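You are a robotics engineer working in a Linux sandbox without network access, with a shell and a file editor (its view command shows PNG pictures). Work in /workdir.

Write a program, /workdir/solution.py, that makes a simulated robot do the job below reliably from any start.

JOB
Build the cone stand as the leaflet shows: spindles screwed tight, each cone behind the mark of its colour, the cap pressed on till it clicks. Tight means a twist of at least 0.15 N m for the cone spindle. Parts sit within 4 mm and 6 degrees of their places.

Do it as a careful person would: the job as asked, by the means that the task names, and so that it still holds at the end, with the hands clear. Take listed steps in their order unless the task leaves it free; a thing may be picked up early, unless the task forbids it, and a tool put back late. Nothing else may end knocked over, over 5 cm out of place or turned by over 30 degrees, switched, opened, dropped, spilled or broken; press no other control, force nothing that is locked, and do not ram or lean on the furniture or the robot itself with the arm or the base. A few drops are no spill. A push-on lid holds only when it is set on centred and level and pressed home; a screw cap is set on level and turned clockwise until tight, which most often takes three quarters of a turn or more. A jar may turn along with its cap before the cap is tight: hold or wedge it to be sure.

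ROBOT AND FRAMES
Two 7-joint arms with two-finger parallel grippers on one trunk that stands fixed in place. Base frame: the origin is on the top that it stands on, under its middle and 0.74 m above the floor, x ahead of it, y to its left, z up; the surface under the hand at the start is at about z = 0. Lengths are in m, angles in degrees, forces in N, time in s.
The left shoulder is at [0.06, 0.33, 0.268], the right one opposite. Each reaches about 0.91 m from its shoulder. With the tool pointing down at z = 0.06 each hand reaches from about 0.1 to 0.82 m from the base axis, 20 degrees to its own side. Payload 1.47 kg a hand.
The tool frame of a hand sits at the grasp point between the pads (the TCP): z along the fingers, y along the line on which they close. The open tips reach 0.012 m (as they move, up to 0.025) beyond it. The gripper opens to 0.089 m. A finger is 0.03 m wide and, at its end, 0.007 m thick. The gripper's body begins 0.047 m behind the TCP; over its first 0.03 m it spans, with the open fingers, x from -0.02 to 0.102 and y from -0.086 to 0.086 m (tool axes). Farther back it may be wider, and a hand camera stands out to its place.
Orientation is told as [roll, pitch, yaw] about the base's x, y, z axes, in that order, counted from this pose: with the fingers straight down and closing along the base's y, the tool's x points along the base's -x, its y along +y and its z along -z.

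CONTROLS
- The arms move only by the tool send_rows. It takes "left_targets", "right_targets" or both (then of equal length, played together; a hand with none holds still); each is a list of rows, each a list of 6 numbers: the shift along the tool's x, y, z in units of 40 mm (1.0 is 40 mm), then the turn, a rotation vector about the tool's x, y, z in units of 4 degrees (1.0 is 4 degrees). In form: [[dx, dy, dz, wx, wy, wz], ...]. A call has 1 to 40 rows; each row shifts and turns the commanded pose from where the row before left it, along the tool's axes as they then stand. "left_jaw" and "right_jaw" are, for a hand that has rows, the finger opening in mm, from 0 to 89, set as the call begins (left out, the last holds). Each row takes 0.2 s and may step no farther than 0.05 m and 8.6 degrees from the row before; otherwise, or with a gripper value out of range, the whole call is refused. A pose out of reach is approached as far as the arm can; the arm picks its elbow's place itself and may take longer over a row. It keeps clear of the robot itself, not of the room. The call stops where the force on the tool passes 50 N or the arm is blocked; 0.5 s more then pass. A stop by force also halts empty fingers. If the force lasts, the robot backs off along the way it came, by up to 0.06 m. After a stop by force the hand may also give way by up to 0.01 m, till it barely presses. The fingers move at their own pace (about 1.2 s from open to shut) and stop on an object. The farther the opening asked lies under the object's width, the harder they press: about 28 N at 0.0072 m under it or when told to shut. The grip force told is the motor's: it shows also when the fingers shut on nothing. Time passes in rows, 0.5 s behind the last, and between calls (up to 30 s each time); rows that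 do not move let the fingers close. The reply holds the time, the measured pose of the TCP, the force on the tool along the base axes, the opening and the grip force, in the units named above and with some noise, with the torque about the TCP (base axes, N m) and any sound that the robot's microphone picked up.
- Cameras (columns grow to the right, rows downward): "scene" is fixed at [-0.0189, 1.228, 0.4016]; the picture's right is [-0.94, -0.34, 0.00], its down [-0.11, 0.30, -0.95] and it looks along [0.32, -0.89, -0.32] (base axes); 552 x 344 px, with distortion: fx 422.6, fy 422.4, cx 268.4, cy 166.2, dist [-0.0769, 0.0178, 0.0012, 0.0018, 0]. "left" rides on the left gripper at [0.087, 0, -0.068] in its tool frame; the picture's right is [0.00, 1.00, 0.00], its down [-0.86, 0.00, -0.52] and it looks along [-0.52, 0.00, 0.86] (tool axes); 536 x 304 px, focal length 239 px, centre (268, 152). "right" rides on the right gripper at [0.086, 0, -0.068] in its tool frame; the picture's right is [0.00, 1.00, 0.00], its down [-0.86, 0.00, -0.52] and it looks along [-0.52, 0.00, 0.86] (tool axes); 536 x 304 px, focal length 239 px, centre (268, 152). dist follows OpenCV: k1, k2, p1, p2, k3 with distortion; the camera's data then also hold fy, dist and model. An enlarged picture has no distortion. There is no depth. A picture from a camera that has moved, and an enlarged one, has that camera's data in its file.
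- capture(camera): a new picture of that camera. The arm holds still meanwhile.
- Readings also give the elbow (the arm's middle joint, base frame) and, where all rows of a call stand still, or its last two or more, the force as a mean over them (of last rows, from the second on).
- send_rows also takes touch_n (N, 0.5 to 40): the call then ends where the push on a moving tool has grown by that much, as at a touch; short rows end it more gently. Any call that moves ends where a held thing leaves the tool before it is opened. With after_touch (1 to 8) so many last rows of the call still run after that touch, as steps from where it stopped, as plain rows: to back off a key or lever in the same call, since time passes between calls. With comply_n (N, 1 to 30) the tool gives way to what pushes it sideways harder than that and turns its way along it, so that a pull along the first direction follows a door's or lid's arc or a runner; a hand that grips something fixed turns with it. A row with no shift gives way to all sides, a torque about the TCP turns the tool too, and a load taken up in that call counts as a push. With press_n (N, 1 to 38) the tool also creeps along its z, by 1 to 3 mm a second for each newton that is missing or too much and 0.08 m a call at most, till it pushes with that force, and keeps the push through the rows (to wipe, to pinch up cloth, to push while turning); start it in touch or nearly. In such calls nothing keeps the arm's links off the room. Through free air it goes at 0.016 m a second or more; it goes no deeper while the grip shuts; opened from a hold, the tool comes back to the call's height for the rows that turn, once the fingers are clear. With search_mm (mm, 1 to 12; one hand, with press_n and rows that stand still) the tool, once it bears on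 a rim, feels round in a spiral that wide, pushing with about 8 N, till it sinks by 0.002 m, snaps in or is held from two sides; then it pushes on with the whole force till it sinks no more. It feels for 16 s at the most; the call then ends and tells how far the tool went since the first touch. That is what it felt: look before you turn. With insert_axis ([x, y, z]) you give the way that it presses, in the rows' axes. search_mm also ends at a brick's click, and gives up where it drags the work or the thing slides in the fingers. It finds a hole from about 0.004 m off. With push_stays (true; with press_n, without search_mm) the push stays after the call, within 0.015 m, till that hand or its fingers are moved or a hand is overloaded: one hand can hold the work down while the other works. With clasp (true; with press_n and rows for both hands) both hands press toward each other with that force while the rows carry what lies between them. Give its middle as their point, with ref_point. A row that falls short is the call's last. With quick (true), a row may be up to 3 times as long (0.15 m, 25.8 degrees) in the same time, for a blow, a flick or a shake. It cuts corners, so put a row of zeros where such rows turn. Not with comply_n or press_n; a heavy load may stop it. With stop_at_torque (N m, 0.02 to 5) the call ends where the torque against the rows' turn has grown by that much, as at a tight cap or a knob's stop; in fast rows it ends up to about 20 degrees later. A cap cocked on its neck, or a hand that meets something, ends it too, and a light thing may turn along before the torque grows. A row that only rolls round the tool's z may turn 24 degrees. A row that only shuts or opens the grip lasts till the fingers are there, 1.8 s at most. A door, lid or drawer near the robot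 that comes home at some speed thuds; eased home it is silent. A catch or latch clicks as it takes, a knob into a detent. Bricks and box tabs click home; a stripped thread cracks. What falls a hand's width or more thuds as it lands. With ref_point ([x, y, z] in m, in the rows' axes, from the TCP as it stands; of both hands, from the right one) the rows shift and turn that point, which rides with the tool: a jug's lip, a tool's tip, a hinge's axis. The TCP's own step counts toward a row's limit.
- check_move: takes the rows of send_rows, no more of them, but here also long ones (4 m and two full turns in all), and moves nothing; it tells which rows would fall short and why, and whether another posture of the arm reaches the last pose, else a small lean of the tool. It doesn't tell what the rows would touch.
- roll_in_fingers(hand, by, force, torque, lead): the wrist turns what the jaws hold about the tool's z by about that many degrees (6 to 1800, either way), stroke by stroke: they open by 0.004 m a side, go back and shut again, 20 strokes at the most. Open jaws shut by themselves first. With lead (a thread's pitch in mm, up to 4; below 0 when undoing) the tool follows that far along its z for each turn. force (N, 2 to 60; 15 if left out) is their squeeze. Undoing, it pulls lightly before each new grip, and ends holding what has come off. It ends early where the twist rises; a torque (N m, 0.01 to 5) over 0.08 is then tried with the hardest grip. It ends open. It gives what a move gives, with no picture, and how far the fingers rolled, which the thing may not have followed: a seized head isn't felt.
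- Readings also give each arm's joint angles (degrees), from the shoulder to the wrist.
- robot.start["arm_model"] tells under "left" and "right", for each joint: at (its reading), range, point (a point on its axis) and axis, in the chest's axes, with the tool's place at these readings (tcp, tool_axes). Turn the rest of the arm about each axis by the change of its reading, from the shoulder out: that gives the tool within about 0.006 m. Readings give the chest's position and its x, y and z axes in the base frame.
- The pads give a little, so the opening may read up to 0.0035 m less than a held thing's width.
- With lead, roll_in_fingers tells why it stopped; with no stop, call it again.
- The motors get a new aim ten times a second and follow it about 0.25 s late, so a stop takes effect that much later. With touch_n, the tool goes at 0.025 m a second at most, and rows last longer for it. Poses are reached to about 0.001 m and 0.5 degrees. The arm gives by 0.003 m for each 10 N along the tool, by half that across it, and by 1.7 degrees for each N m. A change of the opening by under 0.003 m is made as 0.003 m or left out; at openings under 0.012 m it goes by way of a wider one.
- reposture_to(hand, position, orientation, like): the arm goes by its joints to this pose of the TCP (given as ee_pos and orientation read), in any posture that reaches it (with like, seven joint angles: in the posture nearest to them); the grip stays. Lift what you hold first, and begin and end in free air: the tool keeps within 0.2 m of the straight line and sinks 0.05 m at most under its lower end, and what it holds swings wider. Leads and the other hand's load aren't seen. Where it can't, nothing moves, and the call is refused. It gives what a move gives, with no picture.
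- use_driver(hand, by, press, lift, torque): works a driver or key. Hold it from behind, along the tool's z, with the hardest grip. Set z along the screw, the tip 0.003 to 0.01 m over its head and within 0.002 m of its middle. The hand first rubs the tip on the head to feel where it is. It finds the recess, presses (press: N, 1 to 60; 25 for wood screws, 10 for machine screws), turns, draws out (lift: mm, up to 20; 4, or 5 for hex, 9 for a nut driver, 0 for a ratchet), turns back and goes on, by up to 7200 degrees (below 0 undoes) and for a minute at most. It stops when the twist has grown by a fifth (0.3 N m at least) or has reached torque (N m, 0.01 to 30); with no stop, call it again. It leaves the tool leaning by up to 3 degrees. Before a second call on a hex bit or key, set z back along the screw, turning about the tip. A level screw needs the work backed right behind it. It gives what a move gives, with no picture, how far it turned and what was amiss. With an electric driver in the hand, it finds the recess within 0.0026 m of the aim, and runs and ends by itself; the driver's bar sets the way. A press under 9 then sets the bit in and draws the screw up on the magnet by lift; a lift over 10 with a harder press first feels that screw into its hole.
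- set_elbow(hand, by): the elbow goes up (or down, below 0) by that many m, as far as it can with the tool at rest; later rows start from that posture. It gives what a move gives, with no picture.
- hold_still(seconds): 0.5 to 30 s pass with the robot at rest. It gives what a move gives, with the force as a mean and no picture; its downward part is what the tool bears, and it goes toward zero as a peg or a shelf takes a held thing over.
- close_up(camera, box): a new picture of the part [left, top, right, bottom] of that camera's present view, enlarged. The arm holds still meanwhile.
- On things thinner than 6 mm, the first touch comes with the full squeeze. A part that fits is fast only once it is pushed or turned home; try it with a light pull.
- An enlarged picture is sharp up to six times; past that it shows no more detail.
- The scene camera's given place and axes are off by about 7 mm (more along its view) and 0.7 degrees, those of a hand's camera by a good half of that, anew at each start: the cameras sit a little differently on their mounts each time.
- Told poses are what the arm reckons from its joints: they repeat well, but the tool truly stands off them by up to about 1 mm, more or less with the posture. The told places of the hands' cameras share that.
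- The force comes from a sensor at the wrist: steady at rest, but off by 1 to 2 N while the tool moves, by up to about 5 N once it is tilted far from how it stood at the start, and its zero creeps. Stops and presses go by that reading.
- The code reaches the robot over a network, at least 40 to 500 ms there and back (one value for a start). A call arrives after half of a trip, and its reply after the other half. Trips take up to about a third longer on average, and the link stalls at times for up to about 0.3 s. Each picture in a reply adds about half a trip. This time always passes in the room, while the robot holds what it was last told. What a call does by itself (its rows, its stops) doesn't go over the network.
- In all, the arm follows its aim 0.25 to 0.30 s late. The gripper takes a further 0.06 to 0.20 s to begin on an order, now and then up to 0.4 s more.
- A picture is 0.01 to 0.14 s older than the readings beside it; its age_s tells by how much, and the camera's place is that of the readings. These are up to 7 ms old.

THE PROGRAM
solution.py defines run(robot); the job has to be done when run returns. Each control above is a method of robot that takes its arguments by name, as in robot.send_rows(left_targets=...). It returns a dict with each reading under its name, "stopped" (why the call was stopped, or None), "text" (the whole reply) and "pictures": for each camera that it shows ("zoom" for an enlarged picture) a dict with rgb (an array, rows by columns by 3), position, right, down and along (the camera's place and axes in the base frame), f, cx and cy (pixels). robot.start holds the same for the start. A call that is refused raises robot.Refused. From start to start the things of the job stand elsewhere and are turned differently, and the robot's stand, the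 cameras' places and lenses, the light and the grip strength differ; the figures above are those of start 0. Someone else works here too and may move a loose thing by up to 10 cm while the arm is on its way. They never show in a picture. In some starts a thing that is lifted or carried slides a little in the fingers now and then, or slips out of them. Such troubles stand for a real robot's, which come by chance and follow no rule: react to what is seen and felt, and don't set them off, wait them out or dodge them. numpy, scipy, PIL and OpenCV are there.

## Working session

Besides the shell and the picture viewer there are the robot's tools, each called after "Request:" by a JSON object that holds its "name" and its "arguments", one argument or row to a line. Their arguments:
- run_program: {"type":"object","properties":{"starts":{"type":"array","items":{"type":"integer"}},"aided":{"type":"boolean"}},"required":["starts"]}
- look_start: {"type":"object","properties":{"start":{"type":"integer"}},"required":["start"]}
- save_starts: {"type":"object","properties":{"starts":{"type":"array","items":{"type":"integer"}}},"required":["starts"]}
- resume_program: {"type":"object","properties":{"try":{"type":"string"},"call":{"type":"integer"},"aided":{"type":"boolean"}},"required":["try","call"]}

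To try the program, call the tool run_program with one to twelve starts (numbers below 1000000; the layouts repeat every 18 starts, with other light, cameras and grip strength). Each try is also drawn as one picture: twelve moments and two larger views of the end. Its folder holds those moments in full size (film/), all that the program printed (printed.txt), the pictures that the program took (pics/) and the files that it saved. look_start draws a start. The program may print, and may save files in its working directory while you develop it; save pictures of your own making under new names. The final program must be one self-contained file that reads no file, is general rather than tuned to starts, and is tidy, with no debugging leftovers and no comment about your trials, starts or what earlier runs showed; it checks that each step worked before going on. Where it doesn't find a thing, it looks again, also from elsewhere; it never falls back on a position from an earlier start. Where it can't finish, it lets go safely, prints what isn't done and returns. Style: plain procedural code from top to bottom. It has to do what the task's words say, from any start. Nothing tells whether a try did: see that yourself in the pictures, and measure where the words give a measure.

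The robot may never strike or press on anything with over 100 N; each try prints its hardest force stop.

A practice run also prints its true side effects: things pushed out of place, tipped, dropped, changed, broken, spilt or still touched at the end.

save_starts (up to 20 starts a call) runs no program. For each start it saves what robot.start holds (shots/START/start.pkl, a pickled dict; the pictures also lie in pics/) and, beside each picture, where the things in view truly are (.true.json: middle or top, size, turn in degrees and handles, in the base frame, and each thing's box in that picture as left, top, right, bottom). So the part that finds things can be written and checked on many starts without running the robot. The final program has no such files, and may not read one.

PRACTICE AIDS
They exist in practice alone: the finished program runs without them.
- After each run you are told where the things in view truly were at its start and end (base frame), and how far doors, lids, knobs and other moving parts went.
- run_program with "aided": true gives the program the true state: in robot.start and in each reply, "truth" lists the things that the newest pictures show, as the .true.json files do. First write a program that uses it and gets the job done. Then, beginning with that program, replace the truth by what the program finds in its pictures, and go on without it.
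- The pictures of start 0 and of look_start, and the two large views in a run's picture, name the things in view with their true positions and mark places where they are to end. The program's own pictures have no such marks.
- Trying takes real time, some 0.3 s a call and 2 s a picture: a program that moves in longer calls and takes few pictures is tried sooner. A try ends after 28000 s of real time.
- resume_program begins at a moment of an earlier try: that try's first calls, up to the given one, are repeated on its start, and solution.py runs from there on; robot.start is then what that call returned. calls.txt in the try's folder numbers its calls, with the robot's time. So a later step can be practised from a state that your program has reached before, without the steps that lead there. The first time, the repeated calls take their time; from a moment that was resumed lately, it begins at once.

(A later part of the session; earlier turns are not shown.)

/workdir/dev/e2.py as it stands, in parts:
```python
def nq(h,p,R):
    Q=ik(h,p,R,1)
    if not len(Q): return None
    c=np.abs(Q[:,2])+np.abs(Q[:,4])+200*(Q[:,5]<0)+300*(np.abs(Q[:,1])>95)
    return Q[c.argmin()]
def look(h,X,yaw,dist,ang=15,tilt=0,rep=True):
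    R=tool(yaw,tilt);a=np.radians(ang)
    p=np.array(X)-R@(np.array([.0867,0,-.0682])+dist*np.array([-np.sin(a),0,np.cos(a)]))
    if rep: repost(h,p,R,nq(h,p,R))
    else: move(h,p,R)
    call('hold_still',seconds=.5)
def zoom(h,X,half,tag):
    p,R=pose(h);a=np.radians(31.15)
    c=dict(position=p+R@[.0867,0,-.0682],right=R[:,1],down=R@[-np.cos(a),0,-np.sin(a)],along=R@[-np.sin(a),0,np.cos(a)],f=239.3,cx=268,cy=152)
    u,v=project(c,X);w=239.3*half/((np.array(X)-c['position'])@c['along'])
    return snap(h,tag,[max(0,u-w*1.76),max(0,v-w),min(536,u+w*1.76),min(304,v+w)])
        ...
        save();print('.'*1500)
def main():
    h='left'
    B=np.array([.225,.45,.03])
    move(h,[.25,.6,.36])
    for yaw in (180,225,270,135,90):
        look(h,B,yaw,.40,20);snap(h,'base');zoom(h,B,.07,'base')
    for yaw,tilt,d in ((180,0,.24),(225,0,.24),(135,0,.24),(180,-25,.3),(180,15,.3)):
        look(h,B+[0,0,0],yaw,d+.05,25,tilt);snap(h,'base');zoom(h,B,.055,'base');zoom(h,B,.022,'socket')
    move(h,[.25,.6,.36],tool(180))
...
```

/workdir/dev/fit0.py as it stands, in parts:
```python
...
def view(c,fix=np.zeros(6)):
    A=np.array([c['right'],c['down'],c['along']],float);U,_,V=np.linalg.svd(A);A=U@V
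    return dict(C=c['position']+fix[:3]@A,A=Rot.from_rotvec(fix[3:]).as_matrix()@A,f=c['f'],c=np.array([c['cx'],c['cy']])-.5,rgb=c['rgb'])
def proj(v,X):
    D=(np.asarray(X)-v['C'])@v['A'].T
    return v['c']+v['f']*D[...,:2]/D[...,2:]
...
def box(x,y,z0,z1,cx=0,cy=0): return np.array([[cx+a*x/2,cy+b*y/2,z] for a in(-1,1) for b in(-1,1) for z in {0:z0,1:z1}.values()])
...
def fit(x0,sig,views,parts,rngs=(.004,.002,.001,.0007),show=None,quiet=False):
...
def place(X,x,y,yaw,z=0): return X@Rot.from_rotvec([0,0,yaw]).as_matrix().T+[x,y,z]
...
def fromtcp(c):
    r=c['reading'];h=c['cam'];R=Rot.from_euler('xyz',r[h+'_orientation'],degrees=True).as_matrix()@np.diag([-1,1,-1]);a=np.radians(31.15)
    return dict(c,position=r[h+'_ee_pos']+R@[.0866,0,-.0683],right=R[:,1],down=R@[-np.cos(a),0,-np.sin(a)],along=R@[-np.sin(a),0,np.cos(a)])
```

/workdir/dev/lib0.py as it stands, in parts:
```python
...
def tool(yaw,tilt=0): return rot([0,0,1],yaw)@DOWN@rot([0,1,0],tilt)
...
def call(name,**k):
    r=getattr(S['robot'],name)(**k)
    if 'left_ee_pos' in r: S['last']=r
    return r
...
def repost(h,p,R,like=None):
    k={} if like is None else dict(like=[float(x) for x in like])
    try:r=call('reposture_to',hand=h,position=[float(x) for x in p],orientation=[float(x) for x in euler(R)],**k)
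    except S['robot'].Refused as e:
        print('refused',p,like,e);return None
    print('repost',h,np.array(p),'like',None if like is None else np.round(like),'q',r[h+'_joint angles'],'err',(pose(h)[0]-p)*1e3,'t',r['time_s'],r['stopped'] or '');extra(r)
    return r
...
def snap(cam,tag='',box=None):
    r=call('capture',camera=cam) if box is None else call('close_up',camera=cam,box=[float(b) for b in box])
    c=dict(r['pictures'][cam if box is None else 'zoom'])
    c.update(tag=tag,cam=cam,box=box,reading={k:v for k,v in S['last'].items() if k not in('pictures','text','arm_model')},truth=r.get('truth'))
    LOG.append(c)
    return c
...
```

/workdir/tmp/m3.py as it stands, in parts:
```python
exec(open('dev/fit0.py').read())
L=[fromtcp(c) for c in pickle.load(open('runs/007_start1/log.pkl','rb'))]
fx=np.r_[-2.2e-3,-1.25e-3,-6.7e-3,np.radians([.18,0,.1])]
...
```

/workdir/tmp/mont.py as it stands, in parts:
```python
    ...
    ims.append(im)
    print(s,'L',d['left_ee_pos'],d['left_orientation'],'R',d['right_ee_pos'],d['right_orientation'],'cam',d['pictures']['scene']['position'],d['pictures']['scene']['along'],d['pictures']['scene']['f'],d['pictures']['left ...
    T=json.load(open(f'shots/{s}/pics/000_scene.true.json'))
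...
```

View /workdir/tmp/a.png

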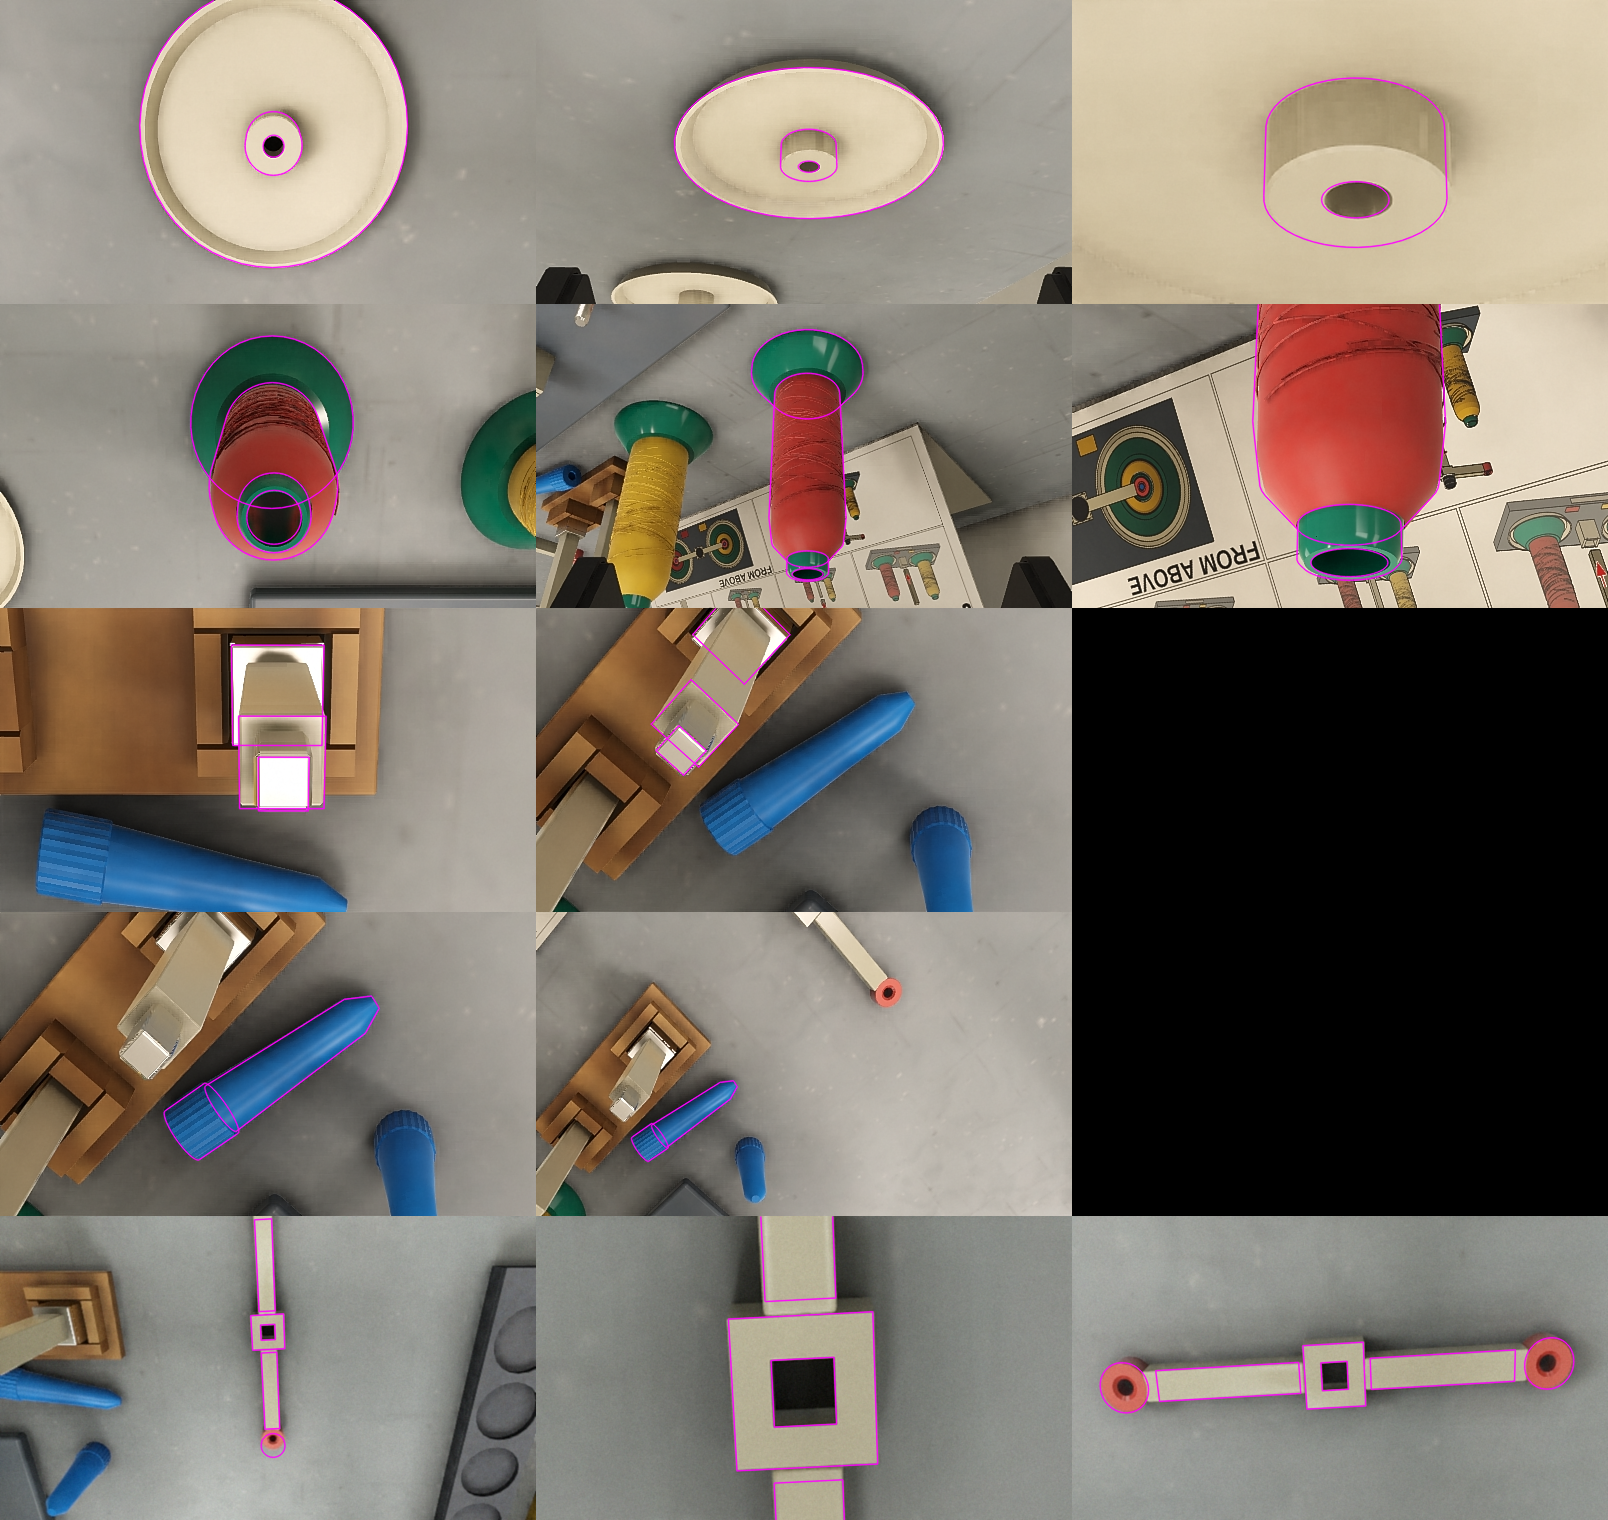

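```bash
cd /workdir
python3 - <<'E'
s=open('/workdir/dev/e2.py').read()
s=s[:s.index('def main():')]
open('/workdir/dev/lib1.py','w').write(s)
E
cat > dev/e3.py <<'E'
def main():
    P=np.array([.36,.30,.36])
    repost('left',P,tool(180),nq('left',P,tool(180)))
    look('right',P+[0,0,.09],90,.42,31.15,-58.85)
    for yaw in (180,270):
        repost('left',P,tool(yaw),nq('left',P,tool(yaw)))
        for g in ((89,) if yaw==180 else (89,32,0)):
            call('send_rows',left_targets=[[0]*6],left_jaw=g);call('hold_still',seconds=.5)
            zoom('right',P+[0,0,.07],.11,f'{yaw} {g}')
            if yaw==270: snap('left',f'own {g}')
    snap('right','arm')
    for yaw in (90,0):
        pass
E
cat dev/lib0.py dev/lib1.py dev/e3.py > solution.py
```

```text
(no output)
```

Request:
{"name": "run_program", "arguments": {
  "starts": [1],
  "aided": true
}}

```text
start 1: the program ran to its end; ended at 24 s after 21 calls; force stops 0; side effects: none; picture: runs/008_start1/film.png
truly, at the start (base frame, m): cone dish middle [0.12, 0.804, 0.007], turned -10.0 degrees; thread cone middle [0.363, 0.428, 0.084], turned 1.0 degrees; cone dish middle [0.325, 0.795, 0.007], turned 176.0 degrees; thread cone middle [0.388, 0.586, 0.084], turned 14.0 degrees; lower pole middle [0.385, 0.325, 0.087], turned -90.0 degrees; upper pole middle [0.385, 0.235, 0.094], turned -90.0 degrees; thread guide bar middle [0.376, 0.093, 0.008], turned 3.0 degrees; cone spindle middle [0.27, 0.245, 0.048], turned 20.0 degrees; cone spindle middle [0.33, 0.259, 0.01], turned -102.0 degrees; base foam middle [0.29, -0.095, 0.012], turned 0.0 degrees; latex layer middle [0.29, -0.183, 0.012], turned 0.0 degrees; pocket spring middle [0.355, -0.274, 0.05], turned 70.0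 degrees; cone stand base middle [0.225, 0.45, 0.026], turned -90.0 degrees; leaflet middle [0.591, 0.408, 0.133], turned -93.0 degrees
truly, at the end (base frame, m): cone dish middle [0.12, 0.804, 0.007], turned -10.0 degrees; thread cone middle [0.363, 0.428, 0.084], turned 1.0 degrees; cone dish middle [0.325, 0.795, 0.007], turned 176.0 degrees; thread cone middle [0.388, 0.586, 0.084], turned 14.0 degrees; lower pole middle [0.385, 0.325, 0.087], turned -90.0 degrees; upper pole middle [0.385, 0.235, 0.094], turned -90.0 degrees; thread guide bar middle [0.376, 0.093, 0.008], turned 3.0 degrees; cone spindle middle [0.27, 0.245, 0.048], turned 20.0 degrees; cone spindle middle [0.33, 0.259, 0.01], turned -102.0 degrees; pole cap middle [0.109, 0.26, 0.009], turned 4.0 degrees; leaflet middle [0.591, 0.408, 0.133], turned -93.0 degrees; cone stand base middle [0.225, 0.45, 0.026], turned -90.0 degrees
repost left [0.36 0.3  0.36] like [  6. -34.  -0. 126.  -0.  88.   6.] q [6.1, -33.8, -0.2, 125.7, -0.1, 88.1, 5.8] err [-0.4 -0.8 -0.3] t 2.8 
repost right [ 0.36   -0.0168  0.4889] like [ 96. -53. -44. 128.   1.  44. 139.] q [92.3, -50.3, -42.3, 127.9, 6.1, 44.6, 134.8] err [0.1    0.2851 0.1793] t 8.9 
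repost left [0.36 0.3  0.36] like [  6. -34.  -0. 126.  -0.  88.   6.] q [6.0, -33.8, -0.2, 125.7, 0.0, 88.1, 5.8] err [-0.2 -0.4 -0.3] t 10.8 
repost left [0.36 0.3  0.36] like [  6. -34.  -0. 126.  -0.  88.  96.] q [4.3, -33.9, 0.9, 125.9, 0.6, 87.9, 95.1] err [-0.1  0.2 -0.7] t 15.4 
............................................................................................................................................................................................................................................................................................................................................................................................................................................................................................................................................................................................................................................................................................................................................................................................................................................................................................................................................................................................................................................................................................................................................................................................................................................................................................................................................................................................................................................................................................................................................................
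```

```bash
cd /workdir; d=$(ls -d runs/* | tail -1); cat > tmp/g1.py <<'E'
import sys
exec(open('dev/fit0.py').read())
L=[fromtcp(c) for c in pickle.load(open(sys.argv[1]+'/log.pkl','rb'))]
ims=[]
for c in L:
    if c['cam']!='right' or c['tag']=='arm': continue
    r=c['reading'];R=Rot.from_euler('xyz',r['left_orientation'],degrees=True).as_matrix()@np.diag([-1,1,-1]);p=np.array(r['left_ee_pos'])
    ax=0 if c['tag'].startswith('180') else 1
    k=3.2;u,w=np.meshgrid(np.arange(-120*k,120*k)/k,np.arange(-190*k,40*k)/k)
    X=p+u[...,None]*1e-3*R[:,ax]+w[...,None]*1e-3*R[:,2]
    uv=proj(view(c),X).astype(np.float32);im=cv2.remap(c['rgb'],uv[...,0],uv[...,1],cv2.INTER_CUBIC);im=(255*(im/255.)**.6).astype(np.uint8)
    g=im.copy()
    for a in range(-120,121,20): cv2.line(g,(int((a+120)*k),0),(int((a+120)*k),999),(255,0,0),1);cv2.putText(im,str(a),(int((a+120)*k),12),0,.4,(0,0,255))
    for a in range(-180,41,20): cv2.line(g,(0,int((a+190)*k)),(999,int((a+190)*k)),(255,0,0),1);cv2.putText(im,str(a),(0,int((a+190)*k)),0,.4,(0,0,255))
    ims.append(cv2.addWeighted(im,.75,g,.25,0));print(c['tag'],r['left_finger_gap'])
cv2.imwrite('tmp/a.png',np.vstack([np.hstack(ims[:2]),np.hstack(ims[2:4])])[:,:,::-1])
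E
python3 tmp/g1.py $d; grep -E "refused|Error|\|" $d/printed.txt
```

```text
180 89 0.0888
270 89 0.0888
270 32 0.0319
270 0 0.0
```

View /workdir/tmp/a.png

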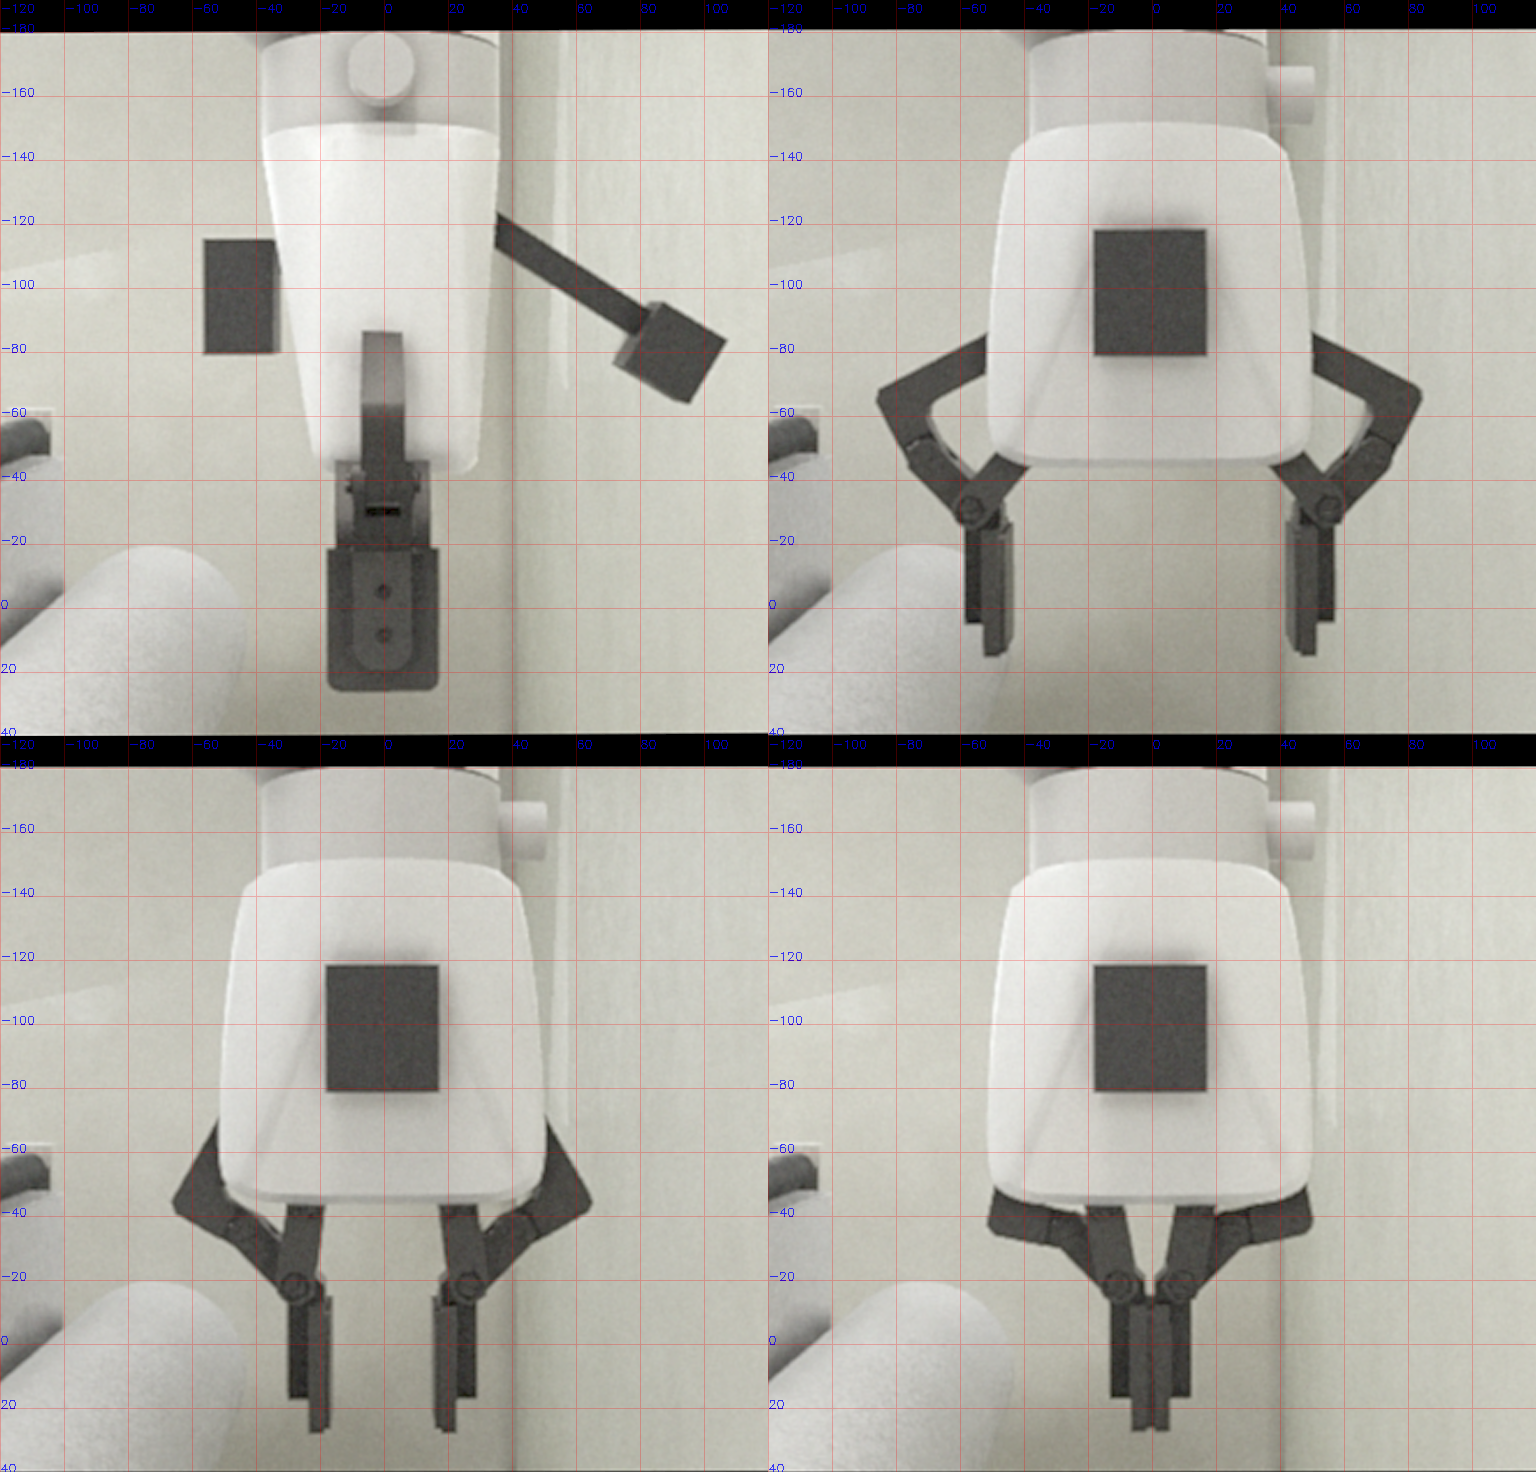

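```bash
cd /workdir
cat > tmp/m4.py <<'E'
exec(open('dev/fit0.py').read())
L=[fromtcp(c) for c in pickle.load(open('runs/007_start1/log.pkl','rb'))]
fx=np.r_[-2.2e-3,-1.25e-3,-6.7e-3,np.radians([.18,0,.1])]
V=lambda ids,f=fx:(lambda x,vs=[view(L[i],f) for i in ids]:vs)
W=[1,0,-1]
def parts(x): return [(place(box(x[3],x[4],0,.012),*x[:3]),W,[3,4]),(place(box(x[5],x[5],x[6],x[6],-.045),*x[:3]),None,[3]),(place(box(x[7],x[7],x[8],x[8],.045),*x[:3]),None,[4]),(box(.018,.018,.012,.162,.385,.325),'',[]),(box(.02,.02,.012,.176,.385,.235),'',[])]
print(fit([.385,.28,-np.pi/2,.15,.06,.036,.034,.044,.026],[.002,.002,.01]+[.004]*6,V([36,38,41,42]),parts,(.005,.004,.002,.001),show=[0,2,3])*1e3)
for i in (0,10,37,39,40):
    c=L[i];print(i,sorted(k for k in c['reading'] if 'left' in k)[:2],c['reading']['time_s'],L[i+1]['reading']['time_s'])
E
python3 tmp/m4.py; df -h /workdir | tail -1; du -sh runs
```

```text
resid mm per view [0.09 0.11 0.06 0.08]
[  384.0883   280.0238 -1569.744    149.8251    59.6244    40.1056    35.5185    44.0328    29.7769]
0 ['left_contact_force', 'left_ee_pos'] 6.2 6.2
10 ['left_contact_force', 'left_ee_pos'] 23.2 23.2
37 ['left_contact_force', 'left_ee_pos'] 67.0 69.5
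39 ['left_contact_force', 'left_ee_pos'] 69.5 72.5
40 ['left_contact_force', 'left_ee_pos'] 72.5 72.5
/dev/vda        252G  1.5G   80G   2% /
96M	runs
```

View /workdir/tmp/a.png

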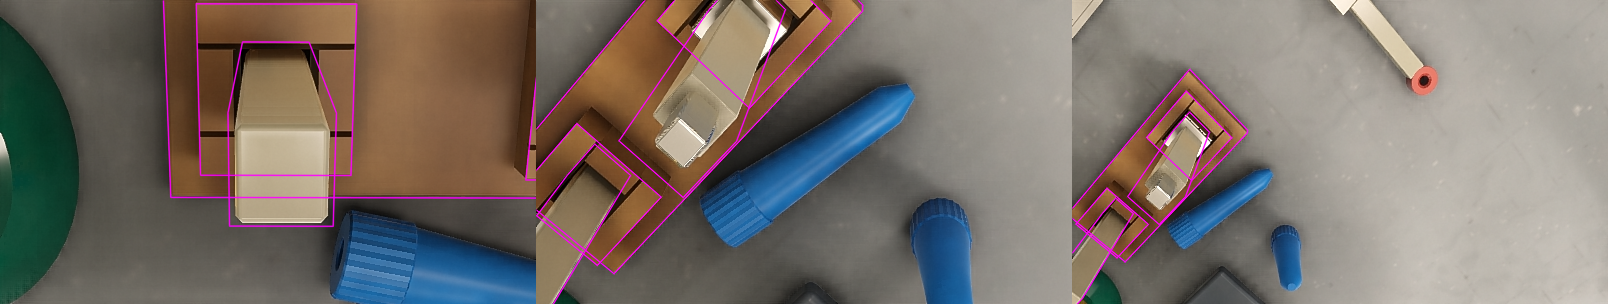

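```bash
cd /workdir; ls; cat dev/lib0.py; cat dev/lib1.py
```

```text
dev
pics
runs
shots
solution.py
start0
tmp
import numpy as np, cv2, pickle
from scipy.spatial.transform import Rotation as Rot
np.set_printoptions(precision=4,suppress=True,linewidth=200)
DOWN=np.diag([-1.,1,-1])
S={}
LOG=[]
def rot(axis,deg): return Rot.from_rotvec(np.radians(deg)*np.asarray(axis,float)).as_matrix()
def tool(yaw,tilt=0): return rot([0,0,1],yaw)@DOWN@rot([0,1,0],tilt)
def euler(R): return Rot.from_matrix(R@DOWN).as_euler('xyz',degrees=True)
def pose(h):
    r=S['last']
    return np.array(r[h+'_ee_pos'],float),Rot.from_euler('xyz',r[h+'_orientation'],degrees=True).as_matrix()@DOWN
def call(name,**k):
    r=getattr(S['robot'],name)(**k)
    if 'left_ee_pos' in r: S['last']=r
    return r
def init(robot):
    S['robot']=robot;S['last']=robot.start
    for h in ('left','right'):
        m=robot.start['arm_model'][h]
        P=np.array(m['point'])+[0,0,.268];A=np.array(m['axis']);q=np.radians(m['at']);t=np.array(m['tcp'])+[0,0,.268];R=np.array(m['tool_axes']).T
        for j in range(7):
            r=Rot.from_rotvec(-q[j]*A[j]/np.linalg.norm(A[j])).as_matrix()
            P[j+1:]=(P[j+1:]-P[j])@r.T+P[j];A[j+1:]=A[j+1:]@r.T;t=r@(t-P[j])+P[j];R=r@R
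        S[h]=dict(P=P,A=np.round(A),t=t,R=np.round(R),lim=np.array(m['range']))
def rz(a):
    c,s=np.cos(a),np.sin(a);o=np.zeros_like(c)
    return np.stack([c,-s,o,s,c,o,o,o,o+1],-1).reshape(c.shape+(3,3))
def ry(a):
    c,s=np.cos(a),np.sin(a);o=np.zeros_like(c)
    return np.stack([c,o,s,o,o+1,o,-s,o,c],-1).reshape(c.shape+(3,3))
def ik(h,p,R,step=4):
    m=S[h];P=m['P'];sg=np.array([m['A'][j].sum() for j in range(7)])
    q7=np.radians(np.arange(-172,173,step))
    R6=R@m['R'].T@rz(-q7)
    W=p-R@m['R'].T@(m['t']-P[6])-R6@(P[6]-P[5])-P[0]
    a=P[3]-P[0];b=P[5]-P[3];la,lb=np.linalg.norm(a),np.linalg.norm(b)
    d=np.linalg.norm(W,axis=1)
    c=(d*d-la*la-lb*lb)/(2*la*lb)
    ok=np.abs(c)<1
    q7,R6,W,d,c=q7[ok],R6[ok],W[ok],d[ok],c[ok]
    q4=np.arccos(c)+np.arctan2(a[0],a[2])-np.arctan2(b[0],b[2])
    w0=a+ry(q4)@b;w0/=d[:,None];f0=ry(q4)[:,:,2]
    y=np.array([0,1.,0]);n0=np.cross(y,w0)
    al,be=(f0*w0).sum(1),(f0*n0).sum(1)
    w=W/d[:,None];a6=R6[:,:,1]
    k=(a6*w).sum(1);u=a6-k[:,None]*w;lu=np.linalg.norm(u,axis=1);u/=lu[:,None];v=np.cross(w,u)
    cs=-al*k/(be*lu)
    out=[]
    for s1 in (1,-1):
        n=cs[:,None]*u+s1*np.sqrt(np.clip(1-cs*cs,0,1))[:,None]*v
        R3=np.stack([w,n,np.cross(w,n)],2)@np.stack([w0,n0,np.cross(w0,n0)],1)
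        M=(R3@ry(q4)).transpose(0,2,1)@R6
        q5=np.arctan2(-M[:,0,1],M[:,1,1]);q6=np.arctan2(-M[:,2,0],M[:,2,2])
        q6=np.where(q6<-np.radians(140),q6+2*np.pi,q6)
        for s2 in (1,-1):
            q2=s2*np.arccos(np.clip(R3[:,2,2],-1,1))
            q1=np.arctan2(s2*R3[:,1,2],s2*R3[:,0,2]);q3=np.arctan2(s2*R3[:,2,1],-s2*R3[:,2,0])
            out.append((np.degrees(np.stack([q1,q2,q3,q4,q5,q6,q7],1))*sg)[np.abs(cs)<1])
    Q=np.vstack(out)
    return Q[((Q>m['lim'][:,0]+1)&(Q<m['lim'][:,1]-1)).all(1)]
def fk(h,q):
    m=S[h];R=np.eye(3);pts=[m['P'][0]];p=m['P'][0].copy()
    nx=list(m['P'][1:])+[m['t']]
    for j in range(7):
        R=R@rot(m['A'][j],q[j]);p=p+R@(nx[j]-m['P'][j]);pts.append(p)
    return np.array(pts),R@m['R']
def rows_to(p0,R0,p,R,step=.04,turn=8):
    rv=Rot.from_matrix(R0.T@R).as_rotvec()
    n=int(max(1,np.ceil(np.linalg.norm(p-p0)/step),np.ceil(np.degrees(np.linalg.norm(rv))/turn)))
    return [[float(x) for x in np.r_[(R0@Rot.from_rotvec(rv*i/n).as_matrix()).T@(p-p0)/n/.04,np.degrees(rv)/n/4]] for i in range(n)]
def move(h,p,R=None,jaw=None,step=.04,turn=8,still=0,**k):
    p0,R0=pose(h);p=np.asarray(p,float);R=R0 if R is None else R
    rows=rows_to(p0,R0,p,R,step,turn)+[[0.]*6]*still
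    if jaw is not None:k[h+'_jaw']=jaw
    for i in range(0,len(rows),40):
        r=call('send_rows',**{h+'_targets':rows[i:i+40]},**k)
        if r['stopped']:break
    p1,R1=pose(h)
    print('move',h,p,'err',(p1-p)*1e3,np.degrees(Rot.from_matrix(R1@R.T).as_rotvec()).round(1),'q',r[h+'_joint angles'],'F',r[h+'_contact_force'],'gap',r[h+'_finger_gap'],'t',r['time_s'],r['stopped'] or '')
    extra(r)
    return r
def extra(r):
    for l in r['text'].split('\n'):
        if not l.startswith(('time_s','left_','right_','chest','left joints','right joints','truth')): print('    |',l)
def check(h,p,R):
    p0,R0=pose(h)
    r=S['robot'].check_move(**{h+'_targets':rows_to(p0,R0,np.asarray(p,float),R,.08,20)})
    print('check',p,euler(R).round(),{k:v for k,v in r.items() if k not in('text','pictures','truth')} if 0 else r['text'])
def repost(h,p,R,like=None):
    k={} if like is None else dict(like=[float(x) for x in like])
    try:r=call('reposture_to',hand=h,position=[float(x) for x in p],orientation=[float(x) for x in euler(R)],**k)
    except S['robot'].Refused as e:
        print('refused',p,like,e);return None
    print('repost',h,np.array(p),'like',None if like is None else np.round(like),'q',r[h+'_joint angles'],'err',(pose(h)[0]-p)*1e3,'t',r['time_s'],r['stopped'] or '');extra(r)
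    return r
def project(c,X):
    D=np.asarray(X,float)-c['position'];z=D@c['along']
    return np.stack([c['cx']+c['f']*(D@c['right'])/z,c['cy']+c['f']*(D@c['down'])/z],-1)
def snap(cam,tag='',box=None):
    r=call('capture',camera=cam) if box is None else call('close_up',camera=cam,box=[float(b) for b in box])
    c=dict(r['pictures'][cam if box is None else 'zoom'])
    c.update(tag=tag,cam=cam,box=box,reading={k:v for k,v in S['last'].items() if k not in('pictures','text','arm_model')},truth=r.get('truth'))
    LOG.append(c)
    return c
def save(): pickle.dump(LOG,open('log.pkl','wb'))
def nq(h,p,R):
    Q=ik(h,p,R,1)
    if not len(Q): return None
    c=np.abs(Q[:,2])+np.abs(Q[:,4])+200*(Q[:,5]<0)+300*(np.abs(Q[:,1])>95)
    return Q[c.argmin()]
def look(h,X,yaw,dist,ang=15,tilt=0,rep=True):
    R=tool(yaw,tilt);a=np.radians(ang)
    p=np.array(X)-R@(np.array([.0867,0,-.0682])+dist*np.array([-np.sin(a),0,np.cos(a)]))
    if rep: repost(h,p,R,nq(h,p,R))
    else: move(h,p,R)
    call('hold_still',seconds=.5)
def zoom(h,X,half,tag):
    p,R=pose(h);a=np.radians(31.15)
    c=dict(position=p+R@[.0867,0,-.0682],right=R[:,1],down=R@[-np.cos(a),0,-np.sin(a)],along=R@[-np.sin(a),0,np.cos(a)],f=239.3,cx=268,cy=152)
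    u,v=project(c,X);w=239.3*half/((np.array(X)-c['position'])@c['along'])
    return snap(h,tag,[max(0,u-w*1.76),max(0,v-w),min(536,u+w*1.76),min(304,v+w)])
def run(robot):
    init(robot)
    try: main()
    finally:
        save();print('.'*1500)
```

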